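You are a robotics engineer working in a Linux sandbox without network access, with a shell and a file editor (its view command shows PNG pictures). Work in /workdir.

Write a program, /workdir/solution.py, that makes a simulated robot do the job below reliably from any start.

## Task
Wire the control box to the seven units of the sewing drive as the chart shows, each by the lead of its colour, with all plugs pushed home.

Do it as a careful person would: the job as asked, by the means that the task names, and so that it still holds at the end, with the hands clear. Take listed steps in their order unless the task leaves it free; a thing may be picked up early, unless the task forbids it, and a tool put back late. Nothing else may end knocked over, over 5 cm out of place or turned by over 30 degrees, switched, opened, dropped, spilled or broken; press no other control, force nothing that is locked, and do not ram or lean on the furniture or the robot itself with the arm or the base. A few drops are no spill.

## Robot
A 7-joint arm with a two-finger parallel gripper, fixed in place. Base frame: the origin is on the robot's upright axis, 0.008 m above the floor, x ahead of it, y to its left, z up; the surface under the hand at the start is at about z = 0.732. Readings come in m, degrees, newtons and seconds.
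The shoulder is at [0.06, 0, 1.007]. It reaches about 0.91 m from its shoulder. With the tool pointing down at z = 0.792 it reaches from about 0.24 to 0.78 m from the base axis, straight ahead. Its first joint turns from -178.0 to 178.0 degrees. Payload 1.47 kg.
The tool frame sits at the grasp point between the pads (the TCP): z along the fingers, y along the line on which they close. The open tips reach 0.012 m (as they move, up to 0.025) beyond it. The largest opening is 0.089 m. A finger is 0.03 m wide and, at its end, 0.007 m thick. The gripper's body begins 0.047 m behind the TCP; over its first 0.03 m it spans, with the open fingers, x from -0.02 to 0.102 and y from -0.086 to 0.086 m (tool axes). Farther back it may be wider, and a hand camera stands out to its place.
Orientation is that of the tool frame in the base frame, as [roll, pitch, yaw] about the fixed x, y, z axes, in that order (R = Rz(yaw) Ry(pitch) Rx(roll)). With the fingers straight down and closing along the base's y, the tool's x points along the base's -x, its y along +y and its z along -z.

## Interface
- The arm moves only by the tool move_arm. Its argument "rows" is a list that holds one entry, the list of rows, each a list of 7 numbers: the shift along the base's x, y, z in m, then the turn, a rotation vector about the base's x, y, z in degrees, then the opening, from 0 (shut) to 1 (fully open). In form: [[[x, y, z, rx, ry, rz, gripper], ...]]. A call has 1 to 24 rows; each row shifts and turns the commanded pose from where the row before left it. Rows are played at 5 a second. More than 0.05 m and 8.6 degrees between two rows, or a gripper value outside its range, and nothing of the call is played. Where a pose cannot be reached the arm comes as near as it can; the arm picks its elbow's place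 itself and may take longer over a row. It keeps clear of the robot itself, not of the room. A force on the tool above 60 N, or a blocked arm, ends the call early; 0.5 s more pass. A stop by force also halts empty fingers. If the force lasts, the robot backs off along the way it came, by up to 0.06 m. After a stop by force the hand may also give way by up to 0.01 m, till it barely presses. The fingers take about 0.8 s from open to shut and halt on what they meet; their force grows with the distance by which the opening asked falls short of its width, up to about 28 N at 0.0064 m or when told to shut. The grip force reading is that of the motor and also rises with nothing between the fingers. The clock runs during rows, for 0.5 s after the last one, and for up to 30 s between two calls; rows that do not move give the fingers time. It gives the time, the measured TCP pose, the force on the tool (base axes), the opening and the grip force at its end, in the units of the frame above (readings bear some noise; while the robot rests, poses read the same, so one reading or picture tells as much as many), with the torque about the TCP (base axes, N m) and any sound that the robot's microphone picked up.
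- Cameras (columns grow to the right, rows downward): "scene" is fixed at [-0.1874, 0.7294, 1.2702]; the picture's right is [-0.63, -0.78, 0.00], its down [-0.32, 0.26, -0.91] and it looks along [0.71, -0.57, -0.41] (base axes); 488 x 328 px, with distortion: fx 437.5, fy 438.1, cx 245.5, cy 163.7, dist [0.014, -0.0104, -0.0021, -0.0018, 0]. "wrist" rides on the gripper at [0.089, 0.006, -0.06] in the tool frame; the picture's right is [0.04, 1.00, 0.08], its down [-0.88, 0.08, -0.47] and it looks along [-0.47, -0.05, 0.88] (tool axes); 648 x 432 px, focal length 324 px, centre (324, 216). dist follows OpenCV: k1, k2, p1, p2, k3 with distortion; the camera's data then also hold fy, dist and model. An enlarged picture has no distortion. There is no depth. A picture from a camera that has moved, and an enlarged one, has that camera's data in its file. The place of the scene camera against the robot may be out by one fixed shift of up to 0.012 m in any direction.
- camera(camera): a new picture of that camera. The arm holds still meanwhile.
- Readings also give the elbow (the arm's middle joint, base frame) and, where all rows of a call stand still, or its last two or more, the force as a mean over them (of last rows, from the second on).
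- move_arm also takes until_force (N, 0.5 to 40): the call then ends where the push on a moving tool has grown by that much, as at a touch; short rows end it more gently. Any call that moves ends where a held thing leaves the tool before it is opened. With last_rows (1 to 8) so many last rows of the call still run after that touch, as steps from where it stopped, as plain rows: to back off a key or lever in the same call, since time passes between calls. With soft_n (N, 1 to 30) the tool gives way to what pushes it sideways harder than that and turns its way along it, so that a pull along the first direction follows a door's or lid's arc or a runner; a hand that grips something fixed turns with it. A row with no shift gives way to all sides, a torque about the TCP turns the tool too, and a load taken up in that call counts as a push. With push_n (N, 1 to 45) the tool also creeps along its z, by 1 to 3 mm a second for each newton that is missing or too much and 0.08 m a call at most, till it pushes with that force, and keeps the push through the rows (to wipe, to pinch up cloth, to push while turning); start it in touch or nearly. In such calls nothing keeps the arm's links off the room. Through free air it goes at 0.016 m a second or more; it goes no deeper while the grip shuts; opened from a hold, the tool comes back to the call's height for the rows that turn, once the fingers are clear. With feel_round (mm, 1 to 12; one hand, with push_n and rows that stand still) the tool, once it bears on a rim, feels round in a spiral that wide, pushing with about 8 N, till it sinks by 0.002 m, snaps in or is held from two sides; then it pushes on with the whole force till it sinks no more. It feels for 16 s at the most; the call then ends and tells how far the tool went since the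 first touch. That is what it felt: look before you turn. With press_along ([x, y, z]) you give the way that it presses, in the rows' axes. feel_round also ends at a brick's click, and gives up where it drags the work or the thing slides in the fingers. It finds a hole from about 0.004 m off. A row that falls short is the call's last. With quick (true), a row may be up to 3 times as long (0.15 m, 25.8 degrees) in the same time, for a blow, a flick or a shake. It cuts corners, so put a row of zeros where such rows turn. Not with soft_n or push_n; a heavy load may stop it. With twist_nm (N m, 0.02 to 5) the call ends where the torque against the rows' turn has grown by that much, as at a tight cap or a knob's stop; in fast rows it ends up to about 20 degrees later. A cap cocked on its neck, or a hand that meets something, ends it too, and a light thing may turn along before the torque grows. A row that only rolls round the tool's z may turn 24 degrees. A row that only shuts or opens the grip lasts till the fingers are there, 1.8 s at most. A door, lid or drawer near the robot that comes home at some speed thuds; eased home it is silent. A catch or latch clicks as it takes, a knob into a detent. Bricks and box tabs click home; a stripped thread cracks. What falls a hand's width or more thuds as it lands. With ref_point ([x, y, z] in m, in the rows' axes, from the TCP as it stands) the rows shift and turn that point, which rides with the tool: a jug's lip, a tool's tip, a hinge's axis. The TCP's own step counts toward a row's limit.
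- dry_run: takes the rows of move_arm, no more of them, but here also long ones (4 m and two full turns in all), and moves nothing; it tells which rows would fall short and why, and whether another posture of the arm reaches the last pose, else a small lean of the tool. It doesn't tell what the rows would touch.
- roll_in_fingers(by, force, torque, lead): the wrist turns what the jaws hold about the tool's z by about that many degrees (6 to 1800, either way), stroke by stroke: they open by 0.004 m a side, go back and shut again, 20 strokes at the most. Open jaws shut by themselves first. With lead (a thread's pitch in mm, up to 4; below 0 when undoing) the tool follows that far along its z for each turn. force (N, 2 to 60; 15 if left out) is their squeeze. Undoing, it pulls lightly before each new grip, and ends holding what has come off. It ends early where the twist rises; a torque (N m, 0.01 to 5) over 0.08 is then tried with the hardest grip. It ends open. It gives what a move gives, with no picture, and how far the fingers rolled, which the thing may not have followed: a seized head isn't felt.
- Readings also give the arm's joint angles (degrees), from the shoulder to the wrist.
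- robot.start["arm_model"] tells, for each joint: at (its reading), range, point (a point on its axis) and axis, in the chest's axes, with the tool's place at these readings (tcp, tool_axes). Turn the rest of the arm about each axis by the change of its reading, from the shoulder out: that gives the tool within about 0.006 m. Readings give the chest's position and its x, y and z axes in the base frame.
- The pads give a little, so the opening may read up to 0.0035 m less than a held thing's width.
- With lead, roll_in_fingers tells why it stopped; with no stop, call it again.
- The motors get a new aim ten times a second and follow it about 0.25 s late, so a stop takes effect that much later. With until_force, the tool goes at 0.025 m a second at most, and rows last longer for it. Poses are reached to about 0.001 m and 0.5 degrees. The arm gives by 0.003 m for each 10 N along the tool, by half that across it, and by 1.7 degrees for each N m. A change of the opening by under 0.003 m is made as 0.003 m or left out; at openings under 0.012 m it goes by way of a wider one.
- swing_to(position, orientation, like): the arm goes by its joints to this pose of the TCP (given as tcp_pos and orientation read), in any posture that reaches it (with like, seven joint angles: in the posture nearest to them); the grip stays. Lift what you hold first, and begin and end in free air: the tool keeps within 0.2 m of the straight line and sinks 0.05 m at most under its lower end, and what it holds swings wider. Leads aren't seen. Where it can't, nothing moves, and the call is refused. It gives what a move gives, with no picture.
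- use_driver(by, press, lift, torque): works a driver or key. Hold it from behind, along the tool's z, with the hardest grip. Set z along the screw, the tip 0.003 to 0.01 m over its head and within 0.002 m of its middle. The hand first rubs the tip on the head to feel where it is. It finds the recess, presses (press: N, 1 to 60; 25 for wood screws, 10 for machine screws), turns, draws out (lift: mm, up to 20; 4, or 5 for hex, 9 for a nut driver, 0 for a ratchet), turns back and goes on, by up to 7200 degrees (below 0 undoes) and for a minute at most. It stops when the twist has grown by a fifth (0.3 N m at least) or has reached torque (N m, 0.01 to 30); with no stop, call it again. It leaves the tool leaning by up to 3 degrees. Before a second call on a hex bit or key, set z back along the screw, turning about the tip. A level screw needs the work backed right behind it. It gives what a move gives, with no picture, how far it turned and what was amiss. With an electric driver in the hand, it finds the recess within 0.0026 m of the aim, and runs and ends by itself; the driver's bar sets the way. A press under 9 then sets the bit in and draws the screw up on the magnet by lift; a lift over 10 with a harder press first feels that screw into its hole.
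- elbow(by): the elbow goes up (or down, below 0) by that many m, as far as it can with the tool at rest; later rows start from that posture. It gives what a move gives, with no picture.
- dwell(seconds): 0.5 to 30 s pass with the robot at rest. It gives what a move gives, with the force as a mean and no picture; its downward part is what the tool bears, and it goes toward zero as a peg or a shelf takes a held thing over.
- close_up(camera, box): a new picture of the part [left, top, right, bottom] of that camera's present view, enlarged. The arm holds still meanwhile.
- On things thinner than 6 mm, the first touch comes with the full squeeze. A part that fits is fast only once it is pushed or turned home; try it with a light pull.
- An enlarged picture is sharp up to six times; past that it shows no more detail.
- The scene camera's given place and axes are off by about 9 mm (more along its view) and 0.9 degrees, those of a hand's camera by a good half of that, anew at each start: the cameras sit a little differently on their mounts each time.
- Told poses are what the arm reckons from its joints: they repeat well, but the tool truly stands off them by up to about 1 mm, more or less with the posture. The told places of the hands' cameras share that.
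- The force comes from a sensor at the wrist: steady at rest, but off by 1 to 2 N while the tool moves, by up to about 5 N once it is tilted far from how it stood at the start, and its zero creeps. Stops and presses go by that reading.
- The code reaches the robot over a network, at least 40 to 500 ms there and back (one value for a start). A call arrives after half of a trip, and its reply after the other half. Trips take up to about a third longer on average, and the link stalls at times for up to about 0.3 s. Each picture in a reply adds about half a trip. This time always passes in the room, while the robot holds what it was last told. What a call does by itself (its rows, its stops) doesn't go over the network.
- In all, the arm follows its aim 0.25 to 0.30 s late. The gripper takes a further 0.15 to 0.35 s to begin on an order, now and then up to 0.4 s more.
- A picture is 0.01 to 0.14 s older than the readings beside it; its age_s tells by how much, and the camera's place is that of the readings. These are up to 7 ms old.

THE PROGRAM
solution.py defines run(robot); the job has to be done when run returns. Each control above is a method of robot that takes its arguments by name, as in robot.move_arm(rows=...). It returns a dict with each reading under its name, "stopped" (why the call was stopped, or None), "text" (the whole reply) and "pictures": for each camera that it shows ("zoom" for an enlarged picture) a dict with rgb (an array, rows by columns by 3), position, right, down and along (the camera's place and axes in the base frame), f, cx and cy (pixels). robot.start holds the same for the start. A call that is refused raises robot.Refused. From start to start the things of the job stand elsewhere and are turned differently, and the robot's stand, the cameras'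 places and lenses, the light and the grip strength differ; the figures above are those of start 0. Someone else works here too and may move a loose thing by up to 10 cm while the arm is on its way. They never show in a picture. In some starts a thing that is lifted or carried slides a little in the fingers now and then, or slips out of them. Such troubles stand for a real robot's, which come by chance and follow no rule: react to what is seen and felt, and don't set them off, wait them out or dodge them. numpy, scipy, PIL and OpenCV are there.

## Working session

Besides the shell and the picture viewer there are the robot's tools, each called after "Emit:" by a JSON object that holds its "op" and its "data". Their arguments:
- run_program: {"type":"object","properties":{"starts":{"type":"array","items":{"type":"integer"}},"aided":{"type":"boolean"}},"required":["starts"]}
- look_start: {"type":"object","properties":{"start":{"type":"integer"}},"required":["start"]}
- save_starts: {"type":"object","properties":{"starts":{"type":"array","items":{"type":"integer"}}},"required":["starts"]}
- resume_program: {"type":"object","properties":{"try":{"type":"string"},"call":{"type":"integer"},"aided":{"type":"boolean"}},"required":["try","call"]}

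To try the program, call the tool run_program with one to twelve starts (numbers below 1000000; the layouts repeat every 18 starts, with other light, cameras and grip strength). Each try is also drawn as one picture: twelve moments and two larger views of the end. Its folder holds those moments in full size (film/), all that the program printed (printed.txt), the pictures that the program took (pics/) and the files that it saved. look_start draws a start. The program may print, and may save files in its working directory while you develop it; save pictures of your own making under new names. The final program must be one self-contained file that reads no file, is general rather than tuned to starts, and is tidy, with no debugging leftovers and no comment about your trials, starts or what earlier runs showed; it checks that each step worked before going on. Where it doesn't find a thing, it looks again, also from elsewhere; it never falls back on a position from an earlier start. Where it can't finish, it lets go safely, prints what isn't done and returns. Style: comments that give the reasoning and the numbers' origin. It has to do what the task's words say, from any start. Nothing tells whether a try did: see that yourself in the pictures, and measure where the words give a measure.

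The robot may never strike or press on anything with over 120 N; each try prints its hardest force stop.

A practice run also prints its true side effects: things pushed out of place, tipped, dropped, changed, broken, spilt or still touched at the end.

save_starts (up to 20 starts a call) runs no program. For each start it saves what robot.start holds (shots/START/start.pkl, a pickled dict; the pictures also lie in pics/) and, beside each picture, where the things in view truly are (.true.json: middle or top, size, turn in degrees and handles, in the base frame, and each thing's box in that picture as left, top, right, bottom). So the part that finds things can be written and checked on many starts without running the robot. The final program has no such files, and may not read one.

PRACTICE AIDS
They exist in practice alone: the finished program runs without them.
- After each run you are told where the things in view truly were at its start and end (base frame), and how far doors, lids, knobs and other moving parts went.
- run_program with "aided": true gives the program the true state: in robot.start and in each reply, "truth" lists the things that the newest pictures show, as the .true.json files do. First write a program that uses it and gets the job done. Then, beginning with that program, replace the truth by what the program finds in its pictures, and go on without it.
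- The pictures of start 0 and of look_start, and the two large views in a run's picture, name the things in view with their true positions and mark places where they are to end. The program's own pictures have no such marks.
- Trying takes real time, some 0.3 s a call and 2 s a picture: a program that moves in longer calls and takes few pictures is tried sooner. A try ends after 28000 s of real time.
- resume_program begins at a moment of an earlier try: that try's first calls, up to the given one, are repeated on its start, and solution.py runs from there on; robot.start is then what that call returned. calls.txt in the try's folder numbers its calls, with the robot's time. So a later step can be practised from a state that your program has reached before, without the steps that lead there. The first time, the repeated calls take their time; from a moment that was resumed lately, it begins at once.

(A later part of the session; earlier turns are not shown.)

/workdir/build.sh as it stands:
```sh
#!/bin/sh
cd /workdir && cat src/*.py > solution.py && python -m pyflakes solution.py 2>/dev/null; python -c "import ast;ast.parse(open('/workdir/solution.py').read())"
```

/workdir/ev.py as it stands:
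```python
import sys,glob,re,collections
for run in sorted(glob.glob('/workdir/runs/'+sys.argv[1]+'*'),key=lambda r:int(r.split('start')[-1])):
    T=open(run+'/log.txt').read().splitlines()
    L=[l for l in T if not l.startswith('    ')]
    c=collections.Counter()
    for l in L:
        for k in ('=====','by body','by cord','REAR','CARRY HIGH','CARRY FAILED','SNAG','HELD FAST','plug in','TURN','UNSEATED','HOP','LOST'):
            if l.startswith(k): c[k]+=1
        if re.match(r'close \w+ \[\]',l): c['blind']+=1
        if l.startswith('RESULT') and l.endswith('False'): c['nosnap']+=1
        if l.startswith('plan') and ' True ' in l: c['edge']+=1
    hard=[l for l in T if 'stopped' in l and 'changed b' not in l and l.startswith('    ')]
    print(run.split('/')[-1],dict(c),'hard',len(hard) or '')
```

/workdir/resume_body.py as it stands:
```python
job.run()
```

View /workdir/v/m.png

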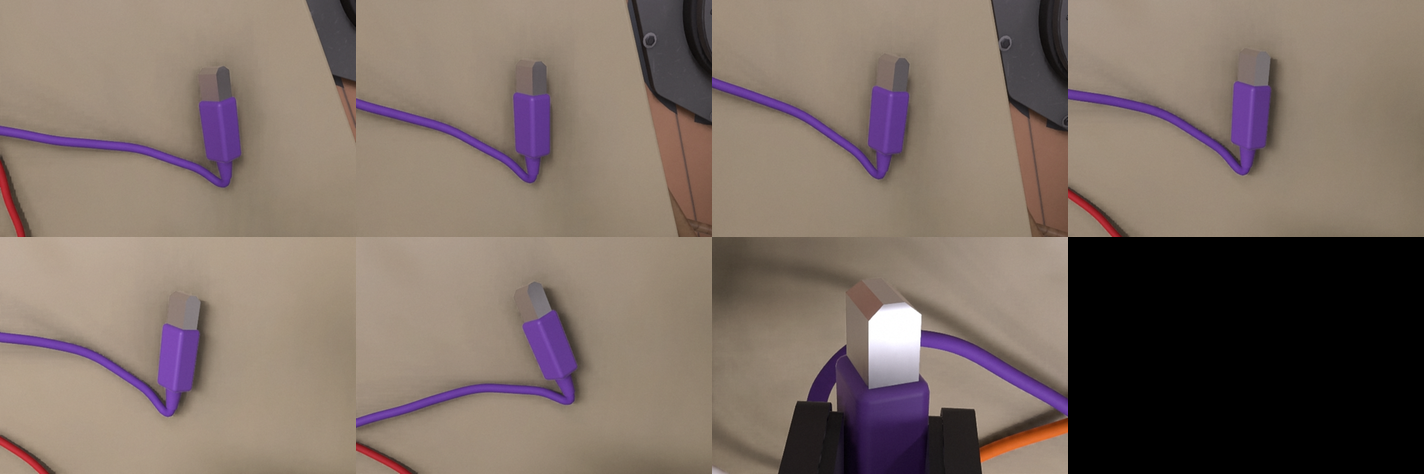

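```bash
cd /workdir && cp -r src src_v6 && ./build.sh && wc -l solution.py && python3 -c "import ast;ast.parse(open('solution.py').read())" && grep -c "# DEV" solution.py
```

```text
1801 solution.py
54
```

Emit:
{"op": "run_program", "data": {"starts": [54,55,58,59,60,61,62,63,64,65,66,69]}}

```text
start 54: the program ran to its end; ended at 1526 s after 935 calls; force stops 0; side effects: none; picture: runs/037_start54/film.png
truly, at the start (base frame, m): blue lead middle [0.545, 0.271, 0.735]; blue plug middle [0.523, 0.527, 0.738], turned 3.0 degrees; blue plug middle [0.57, 0.018, 0.738], turned -166.0 degrees; green lead middle [0.526, 0.038, 0.735]; green plug middle [0.55, 0.294, 0.738], turned -12.0 degrees; green plug middle [0.506, -0.219, 0.738], turned 175.0 degrees; yellow lead middle [0.336, 0.112, 0.735]; yellow plug middle [0.335, 0.358, 0.738], turned 19.0 degrees; yellow plug middle [0.324, -0.121, 0.738], turned -134.0 degrees; red lead middle [0.477, 0.1, 0.737]; red plug middle [0.438, 0.344, 0.738], turned 17.0 degrees; red plug middle [0.413, -0.134, 0.738], turned 138.0 degrees; white lead middle [0.372, 0.013, 0.735]; white plug middle [0.393, 0.268, 0.738], turned -4.0 degrees; white plug middle [0.359, -0.242, 0.738], turned 178.0 degrees; orange lead middle [0.476, 0.194, 0.735]
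truly, at the end (base frame, m): blue lead middle [0.509, 0.323, 0.754]; blue plug middle [0.563, 0.467, 0.776], turned -85.0 degrees; blue plug middle [0.576, 0.197, 0.776], turned -86.0 degrees; green lead middle [0.501, 0.138, 0.756]; green plug middle [0.573, 0.278, 0.776], turned -87.0 degrees; green plug middle [0.578, 0.163, 0.776], turned -86.0 degrees; yellow lead middle [0.45, 0.25, 0.752]; yellow plug middle [0.569, 0.363, 0.776], turned -88.0 degrees; yellow plug middle [0.579, 0.128, 0.776], turned -88.0 degrees; red lead middle [0.468, -0.048, 0.75]; red plug middle [0.579, 0.094, 0.776], turned -87.0 degrees; red plug middle [0.59, -0.171, 0.776], turned -88.0 degrees; white lead middle [0.476, -0.1, 0.756]; white plug middle [0.58, 0.059, 0.776], turned -88.0 degrees; white plug middle [0.594, -0.246, 0.776], turned -88.0 degrees; orange lead middle [0.459, -0.047, 0.751]

start 55: the program ran to its end; ended at 1502 s after 983 calls; force stops 0; side effects: none; picture: runs/037_start55/film.png
truly, at the start (base frame, m): blue lead middle [0.41, 0.347, 0.742]; blue plug middle [0.487, 0.585, 0.744], turned -38.0 degrees; blue plug middle [0.427, 0.107, 0.744], turned -152.0 degrees; green lead middle [0.552, 0.262, 0.741]; green plug middle [0.578, 0.491, 0.744], turned 27.0 degrees; green plug middle [0.513, 0.026, 0.744], turned -177.0 degrees; yellow lead middle [0.362, 0.334, 0.743]; yellow plug middle [0.326, 0.558, 0.744], turned 65.0 degrees; yellow plug middle [0.309, 0.085, 0.745], turned 160.0 degrees; red lead middle [0.515, 0.169, 0.742]; red plug middle [0.576, 0.389, 0.744], turned -37.0 degrees; red plug middle [0.53, -0.059, 0.744], turned 140.0 degrees; white lead middle [0.33, 0.233, 0.741]; white plug middle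 [0.328, 0.488, 0.744], turned 0.0 degrees; white plug middle [0.329, -0.022, 0.744], turned -180.0 degrees; orange lead middle [0.43, 0.264, 0.743]
truly, at the end (base frame, m): blue lead middle [0.51, 0.524, 0.76]; blue plug middle [0.632, 0.632, 0.781], turned -96.0 degrees; blue plug middle [0.601, 0.36, 0.781], turned -97.0 degrees; green lead middle [0.485, 0.362, 0.754]; green plug middle [0.611, 0.443, 0.781], turned -96.0 degrees; green plug middle [0.598, 0.326, 0.781], turned -96.0 degrees; yellow lead middle [0.514, 0.368, 0.768]; yellow plug middle [0.621, 0.527, 0.781], turned -95.0 degrees; yellow plug middle [0.594, 0.292, 0.781], turned -96.0 degrees; red lead middle [0.468, 0.157, 0.755]; red plug middle [0.588, 0.26, 0.78], turned -96.0 degrees; red plug middle [0.559, -0.004, 0.781], turned -98.0 degrees; white lead middle [0.463, 0.098, 0.761]; white plug middle [0.585, 0.226, 0.781], turned -97.0 degrees; white plug middle [0.55, -0.078, 0.781], turned -97.0 degrees; orange lead middle [0.447, 0.151, 0.755]

start 58: the program ran to its end; ended at 1308 s after 842 calls; force stops 0; side effects: none; picture: runs/037_start58/film.png
truly, at the start (base frame, m): blue lead middle [0.315, 0.45, 0.743]; blue plug middle [0.124, 0.61, 0.746], turned 71.0 degrees; blue plug middle [0.445, 0.236, 0.746], turned -158.0 degrees; green lead middle [0.428, 0.407, 0.743]; green plug middle [0.265, 0.608, 0.746], turned 39.0 degrees; green plug middle [0.587, 0.203, 0.746], turned -142.0 degrees; yellow lead middle [0.208, 0.32, 0.745]; yellow plug middle [0.039, 0.488, 0.746], turned 78.0 degrees; yellow plug middle [0.348, 0.122, 0.746], turned -110.0 degrees; red lead middle [0.327, 0.397, 0.744]; red plug middle [0.118, 0.541, 0.746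], turned 57.0 degrees; red plug middle [0.495, 0.212, 0.746], turned -151.0 degrees; white lead middle [0.28, 0.159, 0.742]; white plug middle [0.13, 0.345, 0.746], turned 66.0 degrees; white plug middle [0.437, -0.016, 0.746], turned -111.0 degrees; orange lead middle [0.376, 0.329, 0.745]
truly, at the end (base frame, m): blue lead middle [0.231, 0.518, 0.759]; blue plug middle [0.24, 0.698, 0.784], turned -51.0 degrees; blue plug middle [0.406, 0.485, 0.784], turned -52.0 degrees; green lead middle [0.365, 0.449, 0.758]; green plug middle [0.358, 0.549, 0.784], turned -52.0 degrees; green plug middle [0.428, 0.458, 0.784], turned -52.0 degrees; yellow lead middle [0.277, 0.449, 0.761]; yellow plug middle [0.305, 0.616, 0.784], turned -52.0 degrees; yellow plug middle [0.45, 0.431, 0.784], turned -52.0 degrees; red lead middle [0.447, 0.27, 0.762]; red plug middle [0.469, 0.402, 0.784], turned -54.0 degrees; red plug middle [0.633, 0.193, 0.784], turned -53.0 degrees; white lead middle [0.501, 0.185, 0.761]; white plug middle [0.492, 0.374, 0.784], turned -52.0 degrees; white plug middle [0.68, 0.134, 0.784], turned -52.0 degrees; orange lead middle [0.429, 0.276, 0.759]

start 59: the program ran to its end; ended at 2029 s after 1115 calls; force stops 0; side effects: none; picture: runs/037_start59/film.png
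truly, at the start (base frame, m): blue lead middle [0.427, 0.23, 0.739]; blue plug middle [0.523, 0.461, 0.741], turned -29.0 degrees; blue plug middle [0.394, -0.019, 0.741], turned 177.0 degrees; green lead middle [0.527, 0.122, 0.739]; green plug middle [0.513, 0.366, 0.741], turned 11.0 degrees; green plug middle [0.563, -0.125, 0.741], turned -171.0 degrees; yellow lead middle [0.374, 0.284, 0.738]; yellow plug middle [0.385, 0.542, 0.741], turned -3.0 degrees; yellow plug middle [0.36, 0.027, 0.741], turned 177.0 degrees; red lead middle [0.548, 0.006, 0.738]; red plug middle [0.588, 0.255, 0.741], turned -9.0 degrees; white lead middle [0.3, 0.058, 0.738]; white plug middle [0.296, 0.305, 0.741], turned -14.0 degrees; white plug middle [0.332, -0.192, 0.741], turned -167.0 degrees; orange lead middle [0.476, 0.261, 0.738]; orange plug middle [0.475, 0.505, 0.741], turned -23.0 degrees
truly, at the end (base frame, m): blue lead middle [0.504, 0.34, 0.753]; blue plug middle [0.606, 0.51, 0.777], turned -92.0 degrees; blue plug middle [0.59, 0.238, 0.778], turned -92.0 degrees; green lead middle [0.52, 0.206, 0.759]; green plug middle [0.595, 0.321, 0.777], turned -93.0 degrees; green plug middle [0.588, 0.204, 0.777], turned -104.0 degrees; yellow lead middle [0.47, 0.298, 0.755]; yellow plug middle [0.6, 0.406, 0.777], turned -93.0 degrees; yellow plug middle [0.586, 0.17, 0.778], turned -94.0 degrees; red lead middle [0.485, 0.047, 0.755]; red plug middle [0.582, 0.137, 0.777], turned -94.0 degrees; red plug middle [0.566, -0.128, 0.777], turned -94.0 degrees; white lead middle [0.463, -0.038, 0.756]; white plug middle [0.58, 0.102, 0.778], turned -93.0 degrees; white plug middle [0.562, -0.203, 0.777], turned -93.0 degrees; orange lead middle [0.495, 0.088,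 0.76]

start 60: the program ran to its end; ended at 1758 s after 966 calls; force stops 0; side effects: none; picture: runs/037_start60/film.png
truly, at the start (base frame, m): blue lead middle [0.406, 0.379, 0.743]; blue plug middle [0.299, 0.608, 0.746], turned 25.0 degrees; blue plug middle [0.579, 0.211, 0.746], turned -104.0 degrees; green lead middle [0.486, 0.4, 0.743]; green plug middle [0.353, 0.602, 0.746], turned 13.0 degrees; green plug middle [0.619, 0.204, 0.746], turned -175.0 degrees; yellow lead middle [0.291, 0.378, 0.745]; yellow plug middle [0.131, 0.579, 0.746], turned 44.0 degrees; yellow plug middle [0.434, 0.166, 0.747], turned -152.0 degrees; red lead middle [0.398, 0.306, 0.744]; red plug middle [0.244, 0.487, 0.746], turned -4.0 degrees; red plug middle [0.612, 0.175, 0.746], turned -110.0 degrees; white lead middle [0.45, 0.189, 0.745]; white plug middle [0.24, 0.324, 0.746], turned 49.0 degrees; white plug middle [0.664, 0.094, 0.746], turned -81.0 degrees; orange lead middle [0.383, 0.401, 0.746]
truly, at the end (base frame, m): blue lead middle [0.374, 0.506, 0.768]; blue plug middle [0.306, 0.7, 0.783], turned -50.0 degrees; blue plug middle [0.478, 0.486, 0.783], turned -50.0 degrees; green lead middle [0.451, 0.399, 0.767]; green plug middle [0.425, 0.552, 0.783], turned -50.0 degrees; green plug middle [0.5, 0.461, 0.782], turned -51.0 degrees; yellow lead middle [0.406, 0.423, 0.762]; yellow plug middle [0.372, 0.619, 0.783], turned -50.0 degrees; yellow plug middle [0.521, 0.435, 0.783], turned -54.0 degrees; red lead middle [0.541, 0.223, 0.759]; red plug middle [0.54, 0.408, 0.782], turned -51.0 degrees; red plug middle [0.707, 0.202, 0.782], turned -51.0 degrees; white lead middle [0.577, 0.193, 0.761]; white plug middle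 [0.561, 0.382, 0.783], turned -51.0 degrees; white plug middle [0.754, 0.143, 0.782], turned -51.0 degrees; orange lead middle [0.508, 0.302, 0.76]

start 61: the program ran to its end; ended at 1540 s after 885 calls; force stops 0; side effects: none; picture: runs/037_start61/film.png
truly, at the start (base frame, m): blue lead middle [0.497, 0.203, 0.741]; blue plug middle [0.498, 0.454, 0.745], turned -12.0 degrees; blue plug middle [0.491, -0.048, 0.744], turned -168.0 degrees; green lead middle [0.582, 0.18, 0.741]; green plug middle [0.538, 0.435, 0.744], turned 9.0 degrees; green plug middle [0.62, -0.075, 0.744], turned -171.0 degrees; yellow lead middle [0.393, 0.239, 0.741]; yellow plug middle [0.357, 0.474, 0.744], turned -24.0 degrees; yellow plug middle [0.405, -0.007, 0.744], turned 161.0 degrees; red lead middle [0.536, 0.077, 0.741]; red plug middle [0.565, 0.331, 0.744], turned 2.0 degrees; red plug middle [0.497, -0.176, 0.744], turned 172.0 degrees; white lead middle [0.301, 0.068, 0.732]; white plug middle [0.347, 0.276, 0.746], turned -72.0 degrees; white plug middle [0.379, -0.165, 0.744], turned -160.0 degrees; orange lead middle [0.516, 0.31, 0.742]
truly, at the end (base frame, m): blue lead middle [0.482, 0.415, 0.755]; blue plug middle [0.592, 0.556, 0.782], turned -87.0 degrees; blue plug middle [0.608, 0.286, 0.782], turned -87.0 degrees; green lead middle [0.57, 0.247, 0.763]; green plug middle [0.604, 0.366, 0.782], turned -86.0 degrees; green plug middle [0.611, 0.251, 0.782], turned -86.0 degrees; yellow lead middle [0.484, 0.323, 0.758]; yellow plug middle [0.599, 0.451, 0.782], turned -87.0 degrees; yellow plug middle [0.613, 0.216, 0.782], turned -87.0 degrees; red lead middle [0.519, 0.063, 0.758]; red plug middle [0.613, 0.181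, 0.782], turned -87.0 degrees; red plug middle [0.629, -0.083, 0.782], turned -82.0 degrees; white lead middle [0.516, -0.023, 0.759]; white plug middle [0.615, 0.147, 0.782], turned -86.0 degrees; white plug middle [0.634, -0.158, 0.782], turned -87.0 degrees; orange lead middle [0.523, 0.122, 0.762]

start 62: the program ran to its end; ended at 1393 s after 788 calls; force stops 0; side effects: none; picture: runs/037_start62/film.png
truly, at the start (base frame, m): blue lead middle [0.249, 0.475, 0.747]; blue plug middle [0.101, 0.667, 0.748], turned 70.0 degrees; blue plug middle [0.36, 0.253, 0.748], turned -162.0 degrees; green lead middle [0.313, 0.516, 0.746]; green plug middle [0.147, 0.695, 0.748], turned 79.0 degrees; green plug middle [0.476, 0.333, 0.748], turned -113.0 degrees; yellow lead middle [0.149, 0.365, 0.746]; yellow plug middle [-0.041, 0.538, 0.748], turned 46.0 degrees; yellow plug middle [0.331, 0.184, 0.748], turned -132.0 degrees; red lead middle [0.435, 0.421, 0.745]; red plug middle [0.259, 0.606, 0.748], turned 43.0 degrees; red plug middle [0.607, 0.232, 0.748], turned -137.0 degrees; white lead middle [0.242, 0.276, 0.745]; white plug middle [0.055, 0.428, 0.748], turned 26.0 degrees; white plug middle [0.423, 0.116, 0.748], turned -155.0 degrees; orange lead middle [0.297, 0.454, 0.745]
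truly, at the end (base frame, m): blue lead middle [0.168, 0.578, 0.76]; blue plug middle [0.103, 0.764, 0.785], turned -41.0 degrees; blue plug middle [0.311, 0.586, 0.785], turned -40.0 degrees; green lead middle [0.223, 0.525, 0.765]; green plug middle [0.248, 0.641, 0.784], turned -41.0 degrees; green plug middle [0.337, 0.564, 0.785], turned -39.0 degrees; yellow lead middle [0.19, 0.527, 0.763]; yellow plug middle [0.183, 0.696, 0.784], turned -41.0 degrees; yellow plug middle [0.362, 0.542, 0.784], turned -41.0 degrees; red lead middle [0.405, 0.433, 0.777]; red plug middle [0.387, 0.519, 0.784], turned -41.0 degrees; red plug middle [0.587, 0.346, 0.784], turned -43.0 degrees; white lead middle [0.457, 0.312, 0.767]; white plug middle [0.412, 0.497, 0.784], turned -41.0 degrees; white plug middle [0.645, 0.297, 0.784], turned -41.0 degrees; orange lead middle [0.438, 0.317, 0.762]

start 63: the program ran to its end; ended at 1874 s after 1044 calls; force stops 0; side effects: none; picture: runs/037_start63/film.png
truly, at the start (base frame, m): blue lead middle [0.428, 0.113, 0.746]; blue plug middle [0.408, 0.357, 0.749], turned 14.0 degrees; blue plug middle [0.423, -0.131, 0.749], turned -153.0 degrees; green lead middle [0.484, -0.014, 0.748]; green plug middle [0.563, 0.208, 0.749], turned -58.0 degrees; green plug middle [0.453, -0.266, 0.749], turned 167.0 degrees; yellow lead middle [0.373, 0.174, 0.746]; yellow plug middle [0.386, 0.432, 0.749], turned -4.0 degrees; yellow plug middle [0.384, -0.083, 0.749], turned -169.0 degrees; red lead middle [0.509, 0.083, 0.746]; red plug middle [0.509, 0.335, 0.749], turned -10.0 degrees; red plug middle [0.56, -0.158, 0.749], turned 172.0 degrees; white lead middle [0.338, 0.097, 0.746]; white plug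 middle [0.327, 0.353, 0.749], turned 2.0 degrees; white plug middle [0.348, -0.159, 0.749], turned -175.0 degrees; orange lead middle [0.478, 0.146, 0.746]
truly, at the end (base frame, m): blue lead middle [0.491, 0.324, 0.761]; blue plug middle [0.606, 0.428, 0.787], turned -94.0 degrees; blue plug middle [0.591, 0.159, 0.787], turned -93.0 degrees; green lead middle [0.531, 0.141, 0.766]; green plug middle [0.596, 0.239, 0.787], turned -93.0 degrees; green plug middle [0.589, 0.124, 0.787], turned -93.0 degrees; yellow lead middle [0.47, 0.217, 0.765]; yellow plug middle [0.601, 0.323, 0.787], turned -93.0 degrees; yellow plug middle [0.587, 0.089, 0.787], turned -93.0 degrees; red lead middle [0.48, -0.068, 0.758]; red plug middle [0.583, 0.054, 0.787], turned -93.0 degrees; red plug middle [0.568, -0.211, 0.787], turned -94.0 degrees; white lead middle [0.462, -0.129, 0.764]; white plug middle [0.581, 0.019, 0.787], turned -93.0 degrees; white plug middle [0.564, -0.285, 0.787], turned -94.0 degrees; orange lead middle [0.507, 0.021, 0.767]

start 64: the program ran to its end; ended at 2202 s after 1197 calls; force stops 0; side effects: none; picture: runs/037_start64/film.png
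truly, at the start (base frame, m): blue lead middle [0.324, 0.507, 0.747]; blue plug middle [0.124, 0.644, 0.747], turned 36.0 degrees; blue plug middle [0.499, 0.368, 0.747], turned -172.0 degrees; green lead middle [0.536, 0.362, 0.745]; green plug middle [0.384, 0.572, 0.747], turned 32.0 degrees; green plug middle [0.697, 0.16, 0.747], turned -141.0 degrees; yellow lead middle [0.269, 0.364, 0.744]; yellow plug middle [0.068, 0.525, 0.747], turned 45.0 degrees; yellow plug middle [0.435, 0.179, 0.747], turned -172.0 degrees; red lead middle [0.448, 0.362, 0.745]; red plug middle [0.303, 0.574, 0.747], turned 37.0 degrees; red plug middle [0.595, 0.153, 0.747], turned -144.0 degrees; white lead middle [0.347, 0.24, 0.744]; white plug middle [0.145, 0.384, 0.747], turned 48.0 degrees; white plug middle [0.507, 0.055, 0.747], turned -152.0 degrees; orange lead middle [0.475, 0.418, 0.745]
truly, at the end (base frame, m): blue lead middle [0.285, 0.538, 0.756]; blue plug middle [0.247, 0.725, 0.786], turned -48.0 degrees; blue plug middle [0.427, 0.524, 0.785], turned -45.0 degrees; green lead middle [0.412, 0.447, 0.769]; green plug middle [0.375, 0.584, 0.786], turned -48.0 degrees; green plug middle [0.451, 0.499, 0.786], turned -48.0 degrees; yellow lead middle [0.308, 0.472, 0.764]; yellow plug middle [0.318, 0.647, 0.786], turned -48.0 degrees; yellow plug middle [0.475, 0.473, 0.786], turned -48.0 degrees; red lead middle [0.498, 0.353, 0.77]; red plug middle [0.496, 0.445, 0.786], turned -50.0 degrees; red plug middle [0.674, 0.249, 0.786], turned -50.0 degrees; white lead middle [0.553, 0.225, 0.762]; white plug middle [0.521, 0.418, 0.786], turned -48.0 degrees; white plug middle [0.725, 0.192, 0.786], turned -48.0 degrees; orange lead middle [0.479, 0.381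, 0.767]

start 65: the program ran to its end; ended at 1463 s after 979 calls; force stops 0; side effects: none; picture: runs/037_start65/film.png
truly, at the start (base frame, m): blue lead middle [0.207, 0.508, 0.753]; blue plug middle [0.024, 0.659, 0.755], turned 21.0 degrees; blue plug middle [0.438, 0.425, 0.755], turned -122.0 degrees; green lead middle [0.313, 0.438, 0.754]; green plug middle [0.111, 0.593, 0.755], turned 45.0 degrees; green plug middle [0.481, 0.264, 0.755], turned -178.0 degrees; yellow lead middle [0.122, 0.358, 0.753]; yellow plug middle [-0.081, 0.472, 0.755], turned 93.0 degrees; yellow plug middle [0.288, 0.174, 0.755], turned -118.0 degrees; red lead middle [0.305, 0.433, 0.754]; red plug middle [0.166, 0.641, 0.755], turned 56.0 degrees; red plug middle [0.449, 0.224, 0.755], turned -156.0 degrees; white lead middle [0.245, 0.256, 0.752]; white plug middle [0.036, 0.402, 0.755], turned 55.0 degrees; white plug middle [0.452, 0.107, 0.755], turned -125.0 degrees; orange lead middle [0.23, 0.481, 0.753]
truly, at the end (base frame, m): blue lead middle [0.084, 0.592, 0.769]; blue plug middle [0.026, 0.772, 0.791], turned -40.0 degrees; blue plug middle [0.235, 0.594, 0.792], turned -40.0 degrees; green lead middle [0.189, 0.508, 0.767]; green plug middle [0.17, 0.65, 0.791], turned -41.0 degrees; green plug middle [0.261, 0.573, 0.791], turned -39.0 degrees; yellow lead middle [0.182, 0.529, 0.776]; yellow plug middle [0.106, 0.705, 0.791], turned 140.0 degrees; yellow plug middle [0.286, 0.551, 0.792], turned -40.0 degrees; red lead middle [0.326, 0.4, 0.767]; red plug middle [0.31, 0.528, 0.791], turned -41.0 degrees; red plug middle [0.512, 0.356, 0.791], turned -41.0 degrees; white lead middle [0.371, 0.342, 0.771]; white plug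 middle [0.335, 0.506, 0.791], turned -41.0 degrees; white plug middle [0.569, 0.308, 0.791], turned -41.0 degrees; orange lead middle [0.301, 0.446, 0.769]

start 66: the program ran to its end; ended at 2138 s after 1132 calls; force stops 0; side effects: none; picture: runs/037_start66/film.png
truly, at the start (base frame, m): blue lead middle [0.198, 0.525, 0.74]; blue plug middle [0.022, 0.712, 0.743], turned 43.0 degrees; blue plug middle [0.371, 0.335, 0.743], turned -137.0 degrees; green lead middle [0.35, 0.557, 0.74]; green plug middle [0.488, 0.361, 0.743], turned 168.0 degrees; yellow lead middle [0.188, 0.428, 0.74]; yellow plug middle [-0.012, 0.579, 0.743], turned 58.0 degrees; yellow plug middle [0.36, 0.253, 0.743], turned -102.0 degrees; red lead middle [0.282, 0.467, 0.74]; red plug middle [0.088, 0.589, 0.743], turned 94.0 degrees; red plug middle [0.453, 0.289, 0.743], turned -123.0 degrees; white lead middle [0.239, 0.299, 0.74]; white plug middle [0.077, 0.492, 0.743], turned 27.0 degrees; white plug middle [0.399, 0.104, 0.743], turned -155.0 degrees; orange lead middle [0.293, 0.498, 0.74]; orange plug middle [0.115, 0.679, 0.743], turned 60.0 degrees
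truly, at the end (base frame, m): blue lead middle [0.202, 0.616, 0.752]; blue plug middle [0.19, 0.802, 0.779], turned -49.0 degrees; blue plug middle [0.369, 0.594, 0.779], turned -49.0 degrees; green lead middle [0.305, 0.538, 0.759]; green plug middle [0.314, 0.659, 0.779], turned -50.0 degrees; green plug middle [0.391, 0.569, 0.779], turned -49.0 degrees; yellow lead middle [0.29, 0.562, 0.762]; yellow plug middle [0.259, 0.723, 0.779], turned 131.0 degrees; yellow plug middle [0.413, 0.544, 0.779], turned -50.0 degrees; red lead middle [0.433, 0.341, 0.76]; red plug middle [0.433, 0.517, 0.779], turned -50.0 degrees; red plug middle [0.605, 0.316, 0.779], turned -49.0 degrees; white lead middle [0.472, 0.301, 0.76]; white plug middle [0.454, 0.492, 0.779], turned -50.0 degrees; white plug middle [0.654, 0.259, 0.779], turned -50.0 degrees; orange lead middle [0.429, 0.325, 0.754]

start 69: the program ran to its end; ended at 1139 s after 702 calls; force stops 0; side effects: none; picture: runs/037_start69/film.png
truly, at the start (base frame, m): blue lead middle [0.38, 0.238, 0.749]; blue plug middle [0.365, 0.495, 0.752], turned 3.0 degrees; blue plug middle [0.39, -0.018, 0.752], turned -177.0 degrees; green lead middle [0.449, 0.135, 0.749]; green plug middle [0.399, 0.387, 0.752], turned 11.0 degrees; green plug middle [0.497, -0.118, 0.752], turned -168.0 degrees; yellow lead middle [0.322, 0.158, 0.75]; yellow plug middle [0.32, -0.096, 0.752], turned 172.0 degrees; red lead middle [0.432, 0.079, 0.75]; red plug middle [0.463, 0.333, 0.752], turned -5.0 degrees; red plug middle [0.399, -0.174, 0.752], turned 172.0 degrees; white lead middle [0.334, 0.07, 0.751]; white plug middle [0.349, 0.323, 0.752], turned 6.0 degrees; white plug middle [0.28,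 -0.178, 0.752], turned 163.0 degrees; orange lead middle [0.528, 0.214, 0.749]; orange plug middle [0.515, -0.033, 0.752], turned -164.0 degrees
truly, at the end (base frame, m): blue lead middle [0.424, 0.344, 0.766]; blue plug middle [0.536, 0.49, 0.789], turned -87.0 degrees; blue plug middle [0.546, 0.217, 0.789], turned -88.0 degrees; green lead middle [0.425, 0.231, 0.761]; green plug middle [0.543, 0.301, 0.789], turned -88.0 degrees; green plug middle [0.547, 0.183, 0.789], turned -88.0 degrees; yellow lead middle [0.42, 0.264, 0.767]; yellow plug middle [0.541, 0.386, 0.789], turned -88.0 degrees; yellow plug middle [0.548, 0.15, 0.789], turned -88.0 degrees; red lead middle [0.434, -0.02, 0.766]; red plug middle [0.547, 0.116, 0.788], turned 99.0 degrees; red plug middle [0.556, -0.149, 0.788], turned -81.0 degrees; white lead middle [0.447, -0.062, 0.769]; white plug middle [0.549, 0.082, 0.789], turned -87.0 degrees; white plug middle [0.559, -0.224, 0.789], turned -89.0 degrees; orange lead middle [0.435, 0.027, 0.764]
```

```bash
cd /workdir; python3 ev.py 037; for s in 54 55 58 59 60 61 62 63 64 65 66 69; do echo == $s; tail -3 runs/037_start$s/printed.txt | cut -c1-250; done; ls runs/037_start59
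```

```text
037_start54 {'=====': 15, 'by body': 9, 'plug in': 14, 'by cord': 5, 'blind': 10, 'HELD FAST': 1} hard 1
037_start55 {'=====': 17, 'plug in': 18, 'by body': 4, 'by cord': 4, 'REAR': 1, 'nosnap': 1} hard 2
037_start58 {'=====': 15, 'plug in': 15, 'REAR': 1, 'CARRY HIGH': 1, 'CARRY FAILED': 1, 'by cord': 2} hard 1
037_start59 {'=====': 20, 'by cord': 5, 'plug in': 15, 'REAR': 6, 'nosnap': 1, 'blind': 2, 'by body': 3} hard 
037_start60 {'=====': 16, 'plug in': 16, 'by body': 4, 'by cord': 3, 'HELD FAST': 2, 'CARRY HIGH': 1, 'CARRY FAILED': 1, 'SNAG': 1, 'REAR': 1} hard 1
037_start61 {'=====': 16, 'plug in': 16, 'by body': 4, 'REAR': 2, 'HELD FAST': 2, 'CARRY HIGH': 2, 'CARRY FAILED': 2, 'SNAG': 1, 'blind': 3, 'by cord': 1} hard 1
037_start62 {'=====': 14, 'by body': 5, 'plug in': 14, 'CARRY HIGH': 1} hard 
037_start63 {'=====': 18, 'by body': 8, 'plug in': 16, 'by cord': 12, 'CARRY HIGH': 2, 'CARRY FAILED': 2, 'HELD FAST': 3, 'blind': 2} hard 2
037_start64 {'=====': 19, 'by cord': 7, 'blind': 2, 'plug in': 14, 'by body': 9, 'HELD FAST': 1} hard 1
037_start65 {'=====': 16, 'plug in': 16, 'by body': 4, 'REAR': 5, 'nosnap': 1, 'blind': 1} hard 2
037_start66 {'=====': 18, 'plug in': 16, 'by body': 8, 'CARRY HIGH': 1, 'blind': 2, 'by cord': 3, 'UNSEATED': 1, 'REAR': 1} hard 
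037_start69 {'=====': 14, 'plug in': 14, 'by cord': 3, 'by body': 2} hard 
== 54
== 55
== 58
== 59
== 60
== 61
== 62
== 63
== 64
== 65
== 66
== 69
calls.txt
film
film.png
hand000135.pkl
hand000302.pkl
hand000472.pkl
hand000546.pkl
hand000635.pkl
hand000744.pkl
hand000917.pkl
hand001038.pkl
hand001239.pkl
hand001365.pkl
hand001525.pkl
hand001602.pkl
hand001729.pkl
hand001855.pkl
hand001970.pkl
log.txt
pics
printed.txt
solution.py
stock000071.pkl
stock000217.pkl
stock000248.pkl
stock000281.pkl
stock000356.pkl
stock000387.pkl
stock000416.pkl
stock000446.pkl
stock000524.pkl
stock000599.pkl
stock000683.pkl
stock000804.pkl
stock001014.pkl
stock001090.pkl
stock001334.pkl
stock001420.pkl
stock001575.pkl
stock001698.pkl
stock001828.pkl
stock001940.pkl
stock002028.pkl
survey.pkl
```

```bash
cd /workdir && ./sq 037
```

```text
-- 037_start54
| c0 body w16 c90 body w156 c0 w148 =True | c0 body w16 c20 w18 c20 cord w028 blind blind c0 w164 c0 body w164 c0 w144 =True | c0 w c0 body w116 c0 w116 =True | c0 w116 =True | c90 body w116 c90 w068 rolled -53 c90 cord w c0 w148 =True | c0 w148 =True | c0 w116 =True | c0 body w116 HELD FAST 0.0116 blind blind blind blind cord w blind blind blind blind cord w036 c0 body w c0 body w c0 cord w032 c0 | c0 w116 =True | c0 w116 =True | c0 w116 =True | c0 w116 =True | c0 w116 =True | c0 w116 =True | c0 w116 =True
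-- 037_start55
| c0 w139 | c20 body w139 c0 w139 | c20 cord w029 c0 w139 =True | c0 body w087 c0 body w113 c0 w113 =True | c0 w113 =True | c0 w107 REAR PUSH =False | RESEAT 0.0113 [-0.28, -0.4, -0.23] =True | c0 cord w035 c0 w113 =True | c0 w139 =True | c0 cord w035 c0 w113 =True | c0 cord w032 c0 w113 =True | c0 w139 =True | c0 w139 =True | c0 w113 =True | c0 w113 =True | c0 w c0 body w113 c0 w113 =True | c0 w113 =True
-- 037_start58
| c0 w116 =True | c0 w116 REAR PUSH =True | c0 w116 =True | c0 w116 =True | c0 w116 =True | c0 w116 =True | c0 w148 =True | c0 w148 CARRY HIGH 0.0145 [3.4, -1.9, -0.3] CARRY FAILED 0.0145 stopped in row 4: the force on the tool changed by as much as was asked; the commanded pose now lies on the row's line,  | c0 w c0 cord w035 c0 w148 =True | c0 w148 =True | c0 cord w032 c0 w148 =True | c0 w116 =True | c0 w116 =True | c0 w116 =True | c0 w116 =True
-- 037_start59
| c0 cord w02 c0 w112 REAR PUSH =False | RESEAT 0.0 [0.3, 0.04, 0.04] | RESEAT 0.0 [0.15, -0.37, 0.11] | c0 w112 =True | RESEAT 0.0 [0.26, -0.05, 0.05] | RESEAT 0.0 [-0.18, 0.0, 0.09] | RESEAT 0.0 [-0.16, 0.14, 0.04] | c0 w112 =True | c0 w112 =True | c0 w112 =True | c0 cord w032 c0 w112 =True | c0 cord w036 blind blind c0 cord w028 c0 w112 REAR PUSH =True | c0 w14 =True | c0 w c0 body w14 c0 w c20 body w176 c0 w14 REAR PUSH =True | c0 w14 =True | c20 cord w024 c90 body w144 c0 w14 =True | c0 w112 REAR PUSH =True | c0 w112 REAR PUSH =True | c0 w112 REAR PUSH =True | c0 w112 =True
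-- 037_start60
| c0 w109 =True | c0 w109 =True | c0 w141 =True | c0 w c0 body w141 c0 w141 =True | c0 w112 =True | c0 w112 =True | c0 w112 =True | c0 w112 =True | c0 w109 =True | c0 w109 =True | c0 cord w035 c0 w109 =True | c0 w112 =True | c0 w141 =True | c0 w c0 body w144 HELD FAST 0.0147 c0 w c0 body w141 HELD FAST 0.0144 c0 w141 CARRY HIGH 0.0141 [-1.3, 3.4, -0.6] CARRY FAILED 0.0141 stopped in row 5: the force on the tool changed by as much as was asked; the commanded pose now lies on the row's line,  SNAG [-0.2, 1.7, -1.4] | c0 cord w032 c90 cord w c90 w064 rolled -53 c0 w144 | c20 w154 c20 body w163 c0 w141 REAR PUSH =True
-- 037_start61
| c0 w116 =True | c0 body w112 c0 w116 =True | c0 w116 REAR PUSH =True | c0 w116 =True | c0 w116 =True | c0 w112 =True | c0 w144 =True | c0 body w144 c90 body w144 HELD FAST 0.0144 c0 w144 CARRY HIGH 0.0144 [1.1, -3.4, -0.2] CARRY FAILED 0.0144 stopped in row 3: the force on the tool changed by as much as was asked; the commanded pose now lies on the row's line,  | c20 w144 CARRY HIGH 0.0144 [1.3, -4.1, -1.3] CARRY FAILED 0.0144 stopped in row 3: the force on the tool changed by as much as was asked; the commanded pose now lies on the row's line,  SNAG [1.7, -2.2, -1.1] | c0 w144 =True | c0 body w144 HELD FAST 0.0144 blind blind blind c0 cord w036 c0 w144 =True | c0 w144 =True | c0 w116 =True | c0 w112 REAR PUSH =True | c0 w112 =True | c0 w116 =True
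-- 037_start62
| c0 body w108 c0 w112 =True | c0 w112 =True | c0 body w108 c0 w112 =True | c0 body w c0 body w112 c0 w112 =True | c0 w14 =True | c0 w c0 body w14 c0 w14 =True | c0 w112 =True | c0 w12 CARRY HIGH 0.0112 [0.0, -0.2, 0.2] =True | c0 w14 =True | c0 w14 =True | c0 w112 =True | c0 w112 =True | c0 w112 =True | c0 w112 =True
-- 037_start63
| c0 body w112 c0 w116 =True | c0 w116 =True | c0 w116 =True | c0 cord w024 c0 cord w c0 cord w c0 cord w c0 cord w c0 cord w c0 | c0 body w c0 body w116 c0 w116 =True | c0 w116 =True | c0 body w c0 cord w036 c0 body w116 c0 w116 =True | c0 w149 =True | c0 w149 CARRY HIGH 0.0149 [0.9, -3.6, -0.7] CARRY FAILED 0.0149 stopped in row 5: the force on the tool changed by as much as was asked; the commanded pose now lies on the row's line,  | c20 w144 CARRY HIGH 0.0144 [1.0, -4.6, -0.7] CARRY FAILED 0.0144 stopped in row 2: the force on the tool changed by as much as was asked; the commanded pose now lies on the row's line,  | c0 w149 =True | c20 body w168 HELD FAST 0.0159 c0 cord w036 HELD FAST 0.0036 c90 cord w c20 body w14 HELD FAST 0.0144 c0 cord w c0 cord w c0 | c0 cord w036 blind blind c0 w149 =True | c0 body w149 c0 w149 =True | c0 w116 =True | c0 w116 =True | c0 w116 =True | c0 w116 =True
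-- 037_start64
| c0 cord w012 c0 cord w019 blind blind c0 w115 =True | c0 w115 =True | c0 w115 =True | c0 w115 =True | c0 w115 =True | c0 w149 =True | c90 body w12 c90 body w12 c90 w072 rolled -53 c90 body w12 c90 body w12 HELD FAST 0.012 c90 w076 rolled 53 c20 | c0 w c0 body w115 c0 w115 =True | c20 w187 c20 cord w032 c90 body w184 c90 w072 rolled -53 c90 cord w029 c0 w12 c90 | c0 w149 =True | c0 w149 =True | c90 cord w029 c90 w c90 body w12 c90 w c90 w c90 body w12 c90 | c0 w115 =True | c90 w c90 w c90 cord w029 c90 w072 rolled 53 c90 w072 rolled 53 c20 w18 c20 | c0 w115 =True | c20 w187 c20 cord w036 c90 w067 rolled 53 c20 w187 c20 w06 rolled 53 c90 body w149 c90 | c0 w115 =True | c0 w115 =True | c0 w149 =True
-- 037_start65
| c0 w141 =True | c0 body w156 c0 w141 =True | c0 w108 REAR PUSH =False | RESEAT 0.0108 [0.13, -0.07, 0.52] | c0 w111 =True | c0 w111 REAR PUSH =True | c0 w111 REAR PUSH =True | c0 w c0 body w111 c0 w108 =True | c0 w108 =True | c0 w c0 body w108 blind c0 w108 =True | c0 w141 =True | c0 w141 =True | c0 w111 REAR PUSH =True | c0 w108 =True | c0 w c0 body w111 c0 w111 REAR PUSH =True | c0 w108 =True
-- 037_start66
| c0 w108 =True | c0 w112 =True | c0 w c0 body w108 c0 w108 =True | c0 w112 =True | c0 w14 CARRY HIGH 0.014 [-1.4, 3.8, -0.5] | c90 body w112 blind c90 w068 rolled 53 c90 w064 rolled 53 c90 body w112 c0 w14 =True | c20 w172 c20 cord w064 c0 w175 c20 body w175 c20 w156 c20 body w172 c20 UNSEATED the unit for port 6 | c0 w c0 body w108 c0 w108 =True | c20 w168 c20 body w164 c20 w152 c20 w068 rolled -53 c0 w148 c20 w068 rolled 53 c0 | c0 w14 =True | c0 body w14 c0 w c0 cord w036 c0 w14 =True | c0 w144 REAR PUSH =True | c0 w112 =True | c0 w112 =True | c0 cord w036 blind c0 w108 =True | c0 w112 =True | c0 w112 =True | c0 w108 =True
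-- 037_start69
| c0 w112 =True | c0 w112 =True | c0 w112 =True | c0 w112 =True | c0 w112 =True | c0 cord w029 c0 w112 =True | c0 w14 =True | c0 body w14 c0 w14 =True | c0 w112 =True | c0 w112 =True | c0 w14 =True | c0 w c0 body w14 c0 w14 =True | c0 w112 =True | c0 cord w023 c0 cord w029 c0 w112 =True
```

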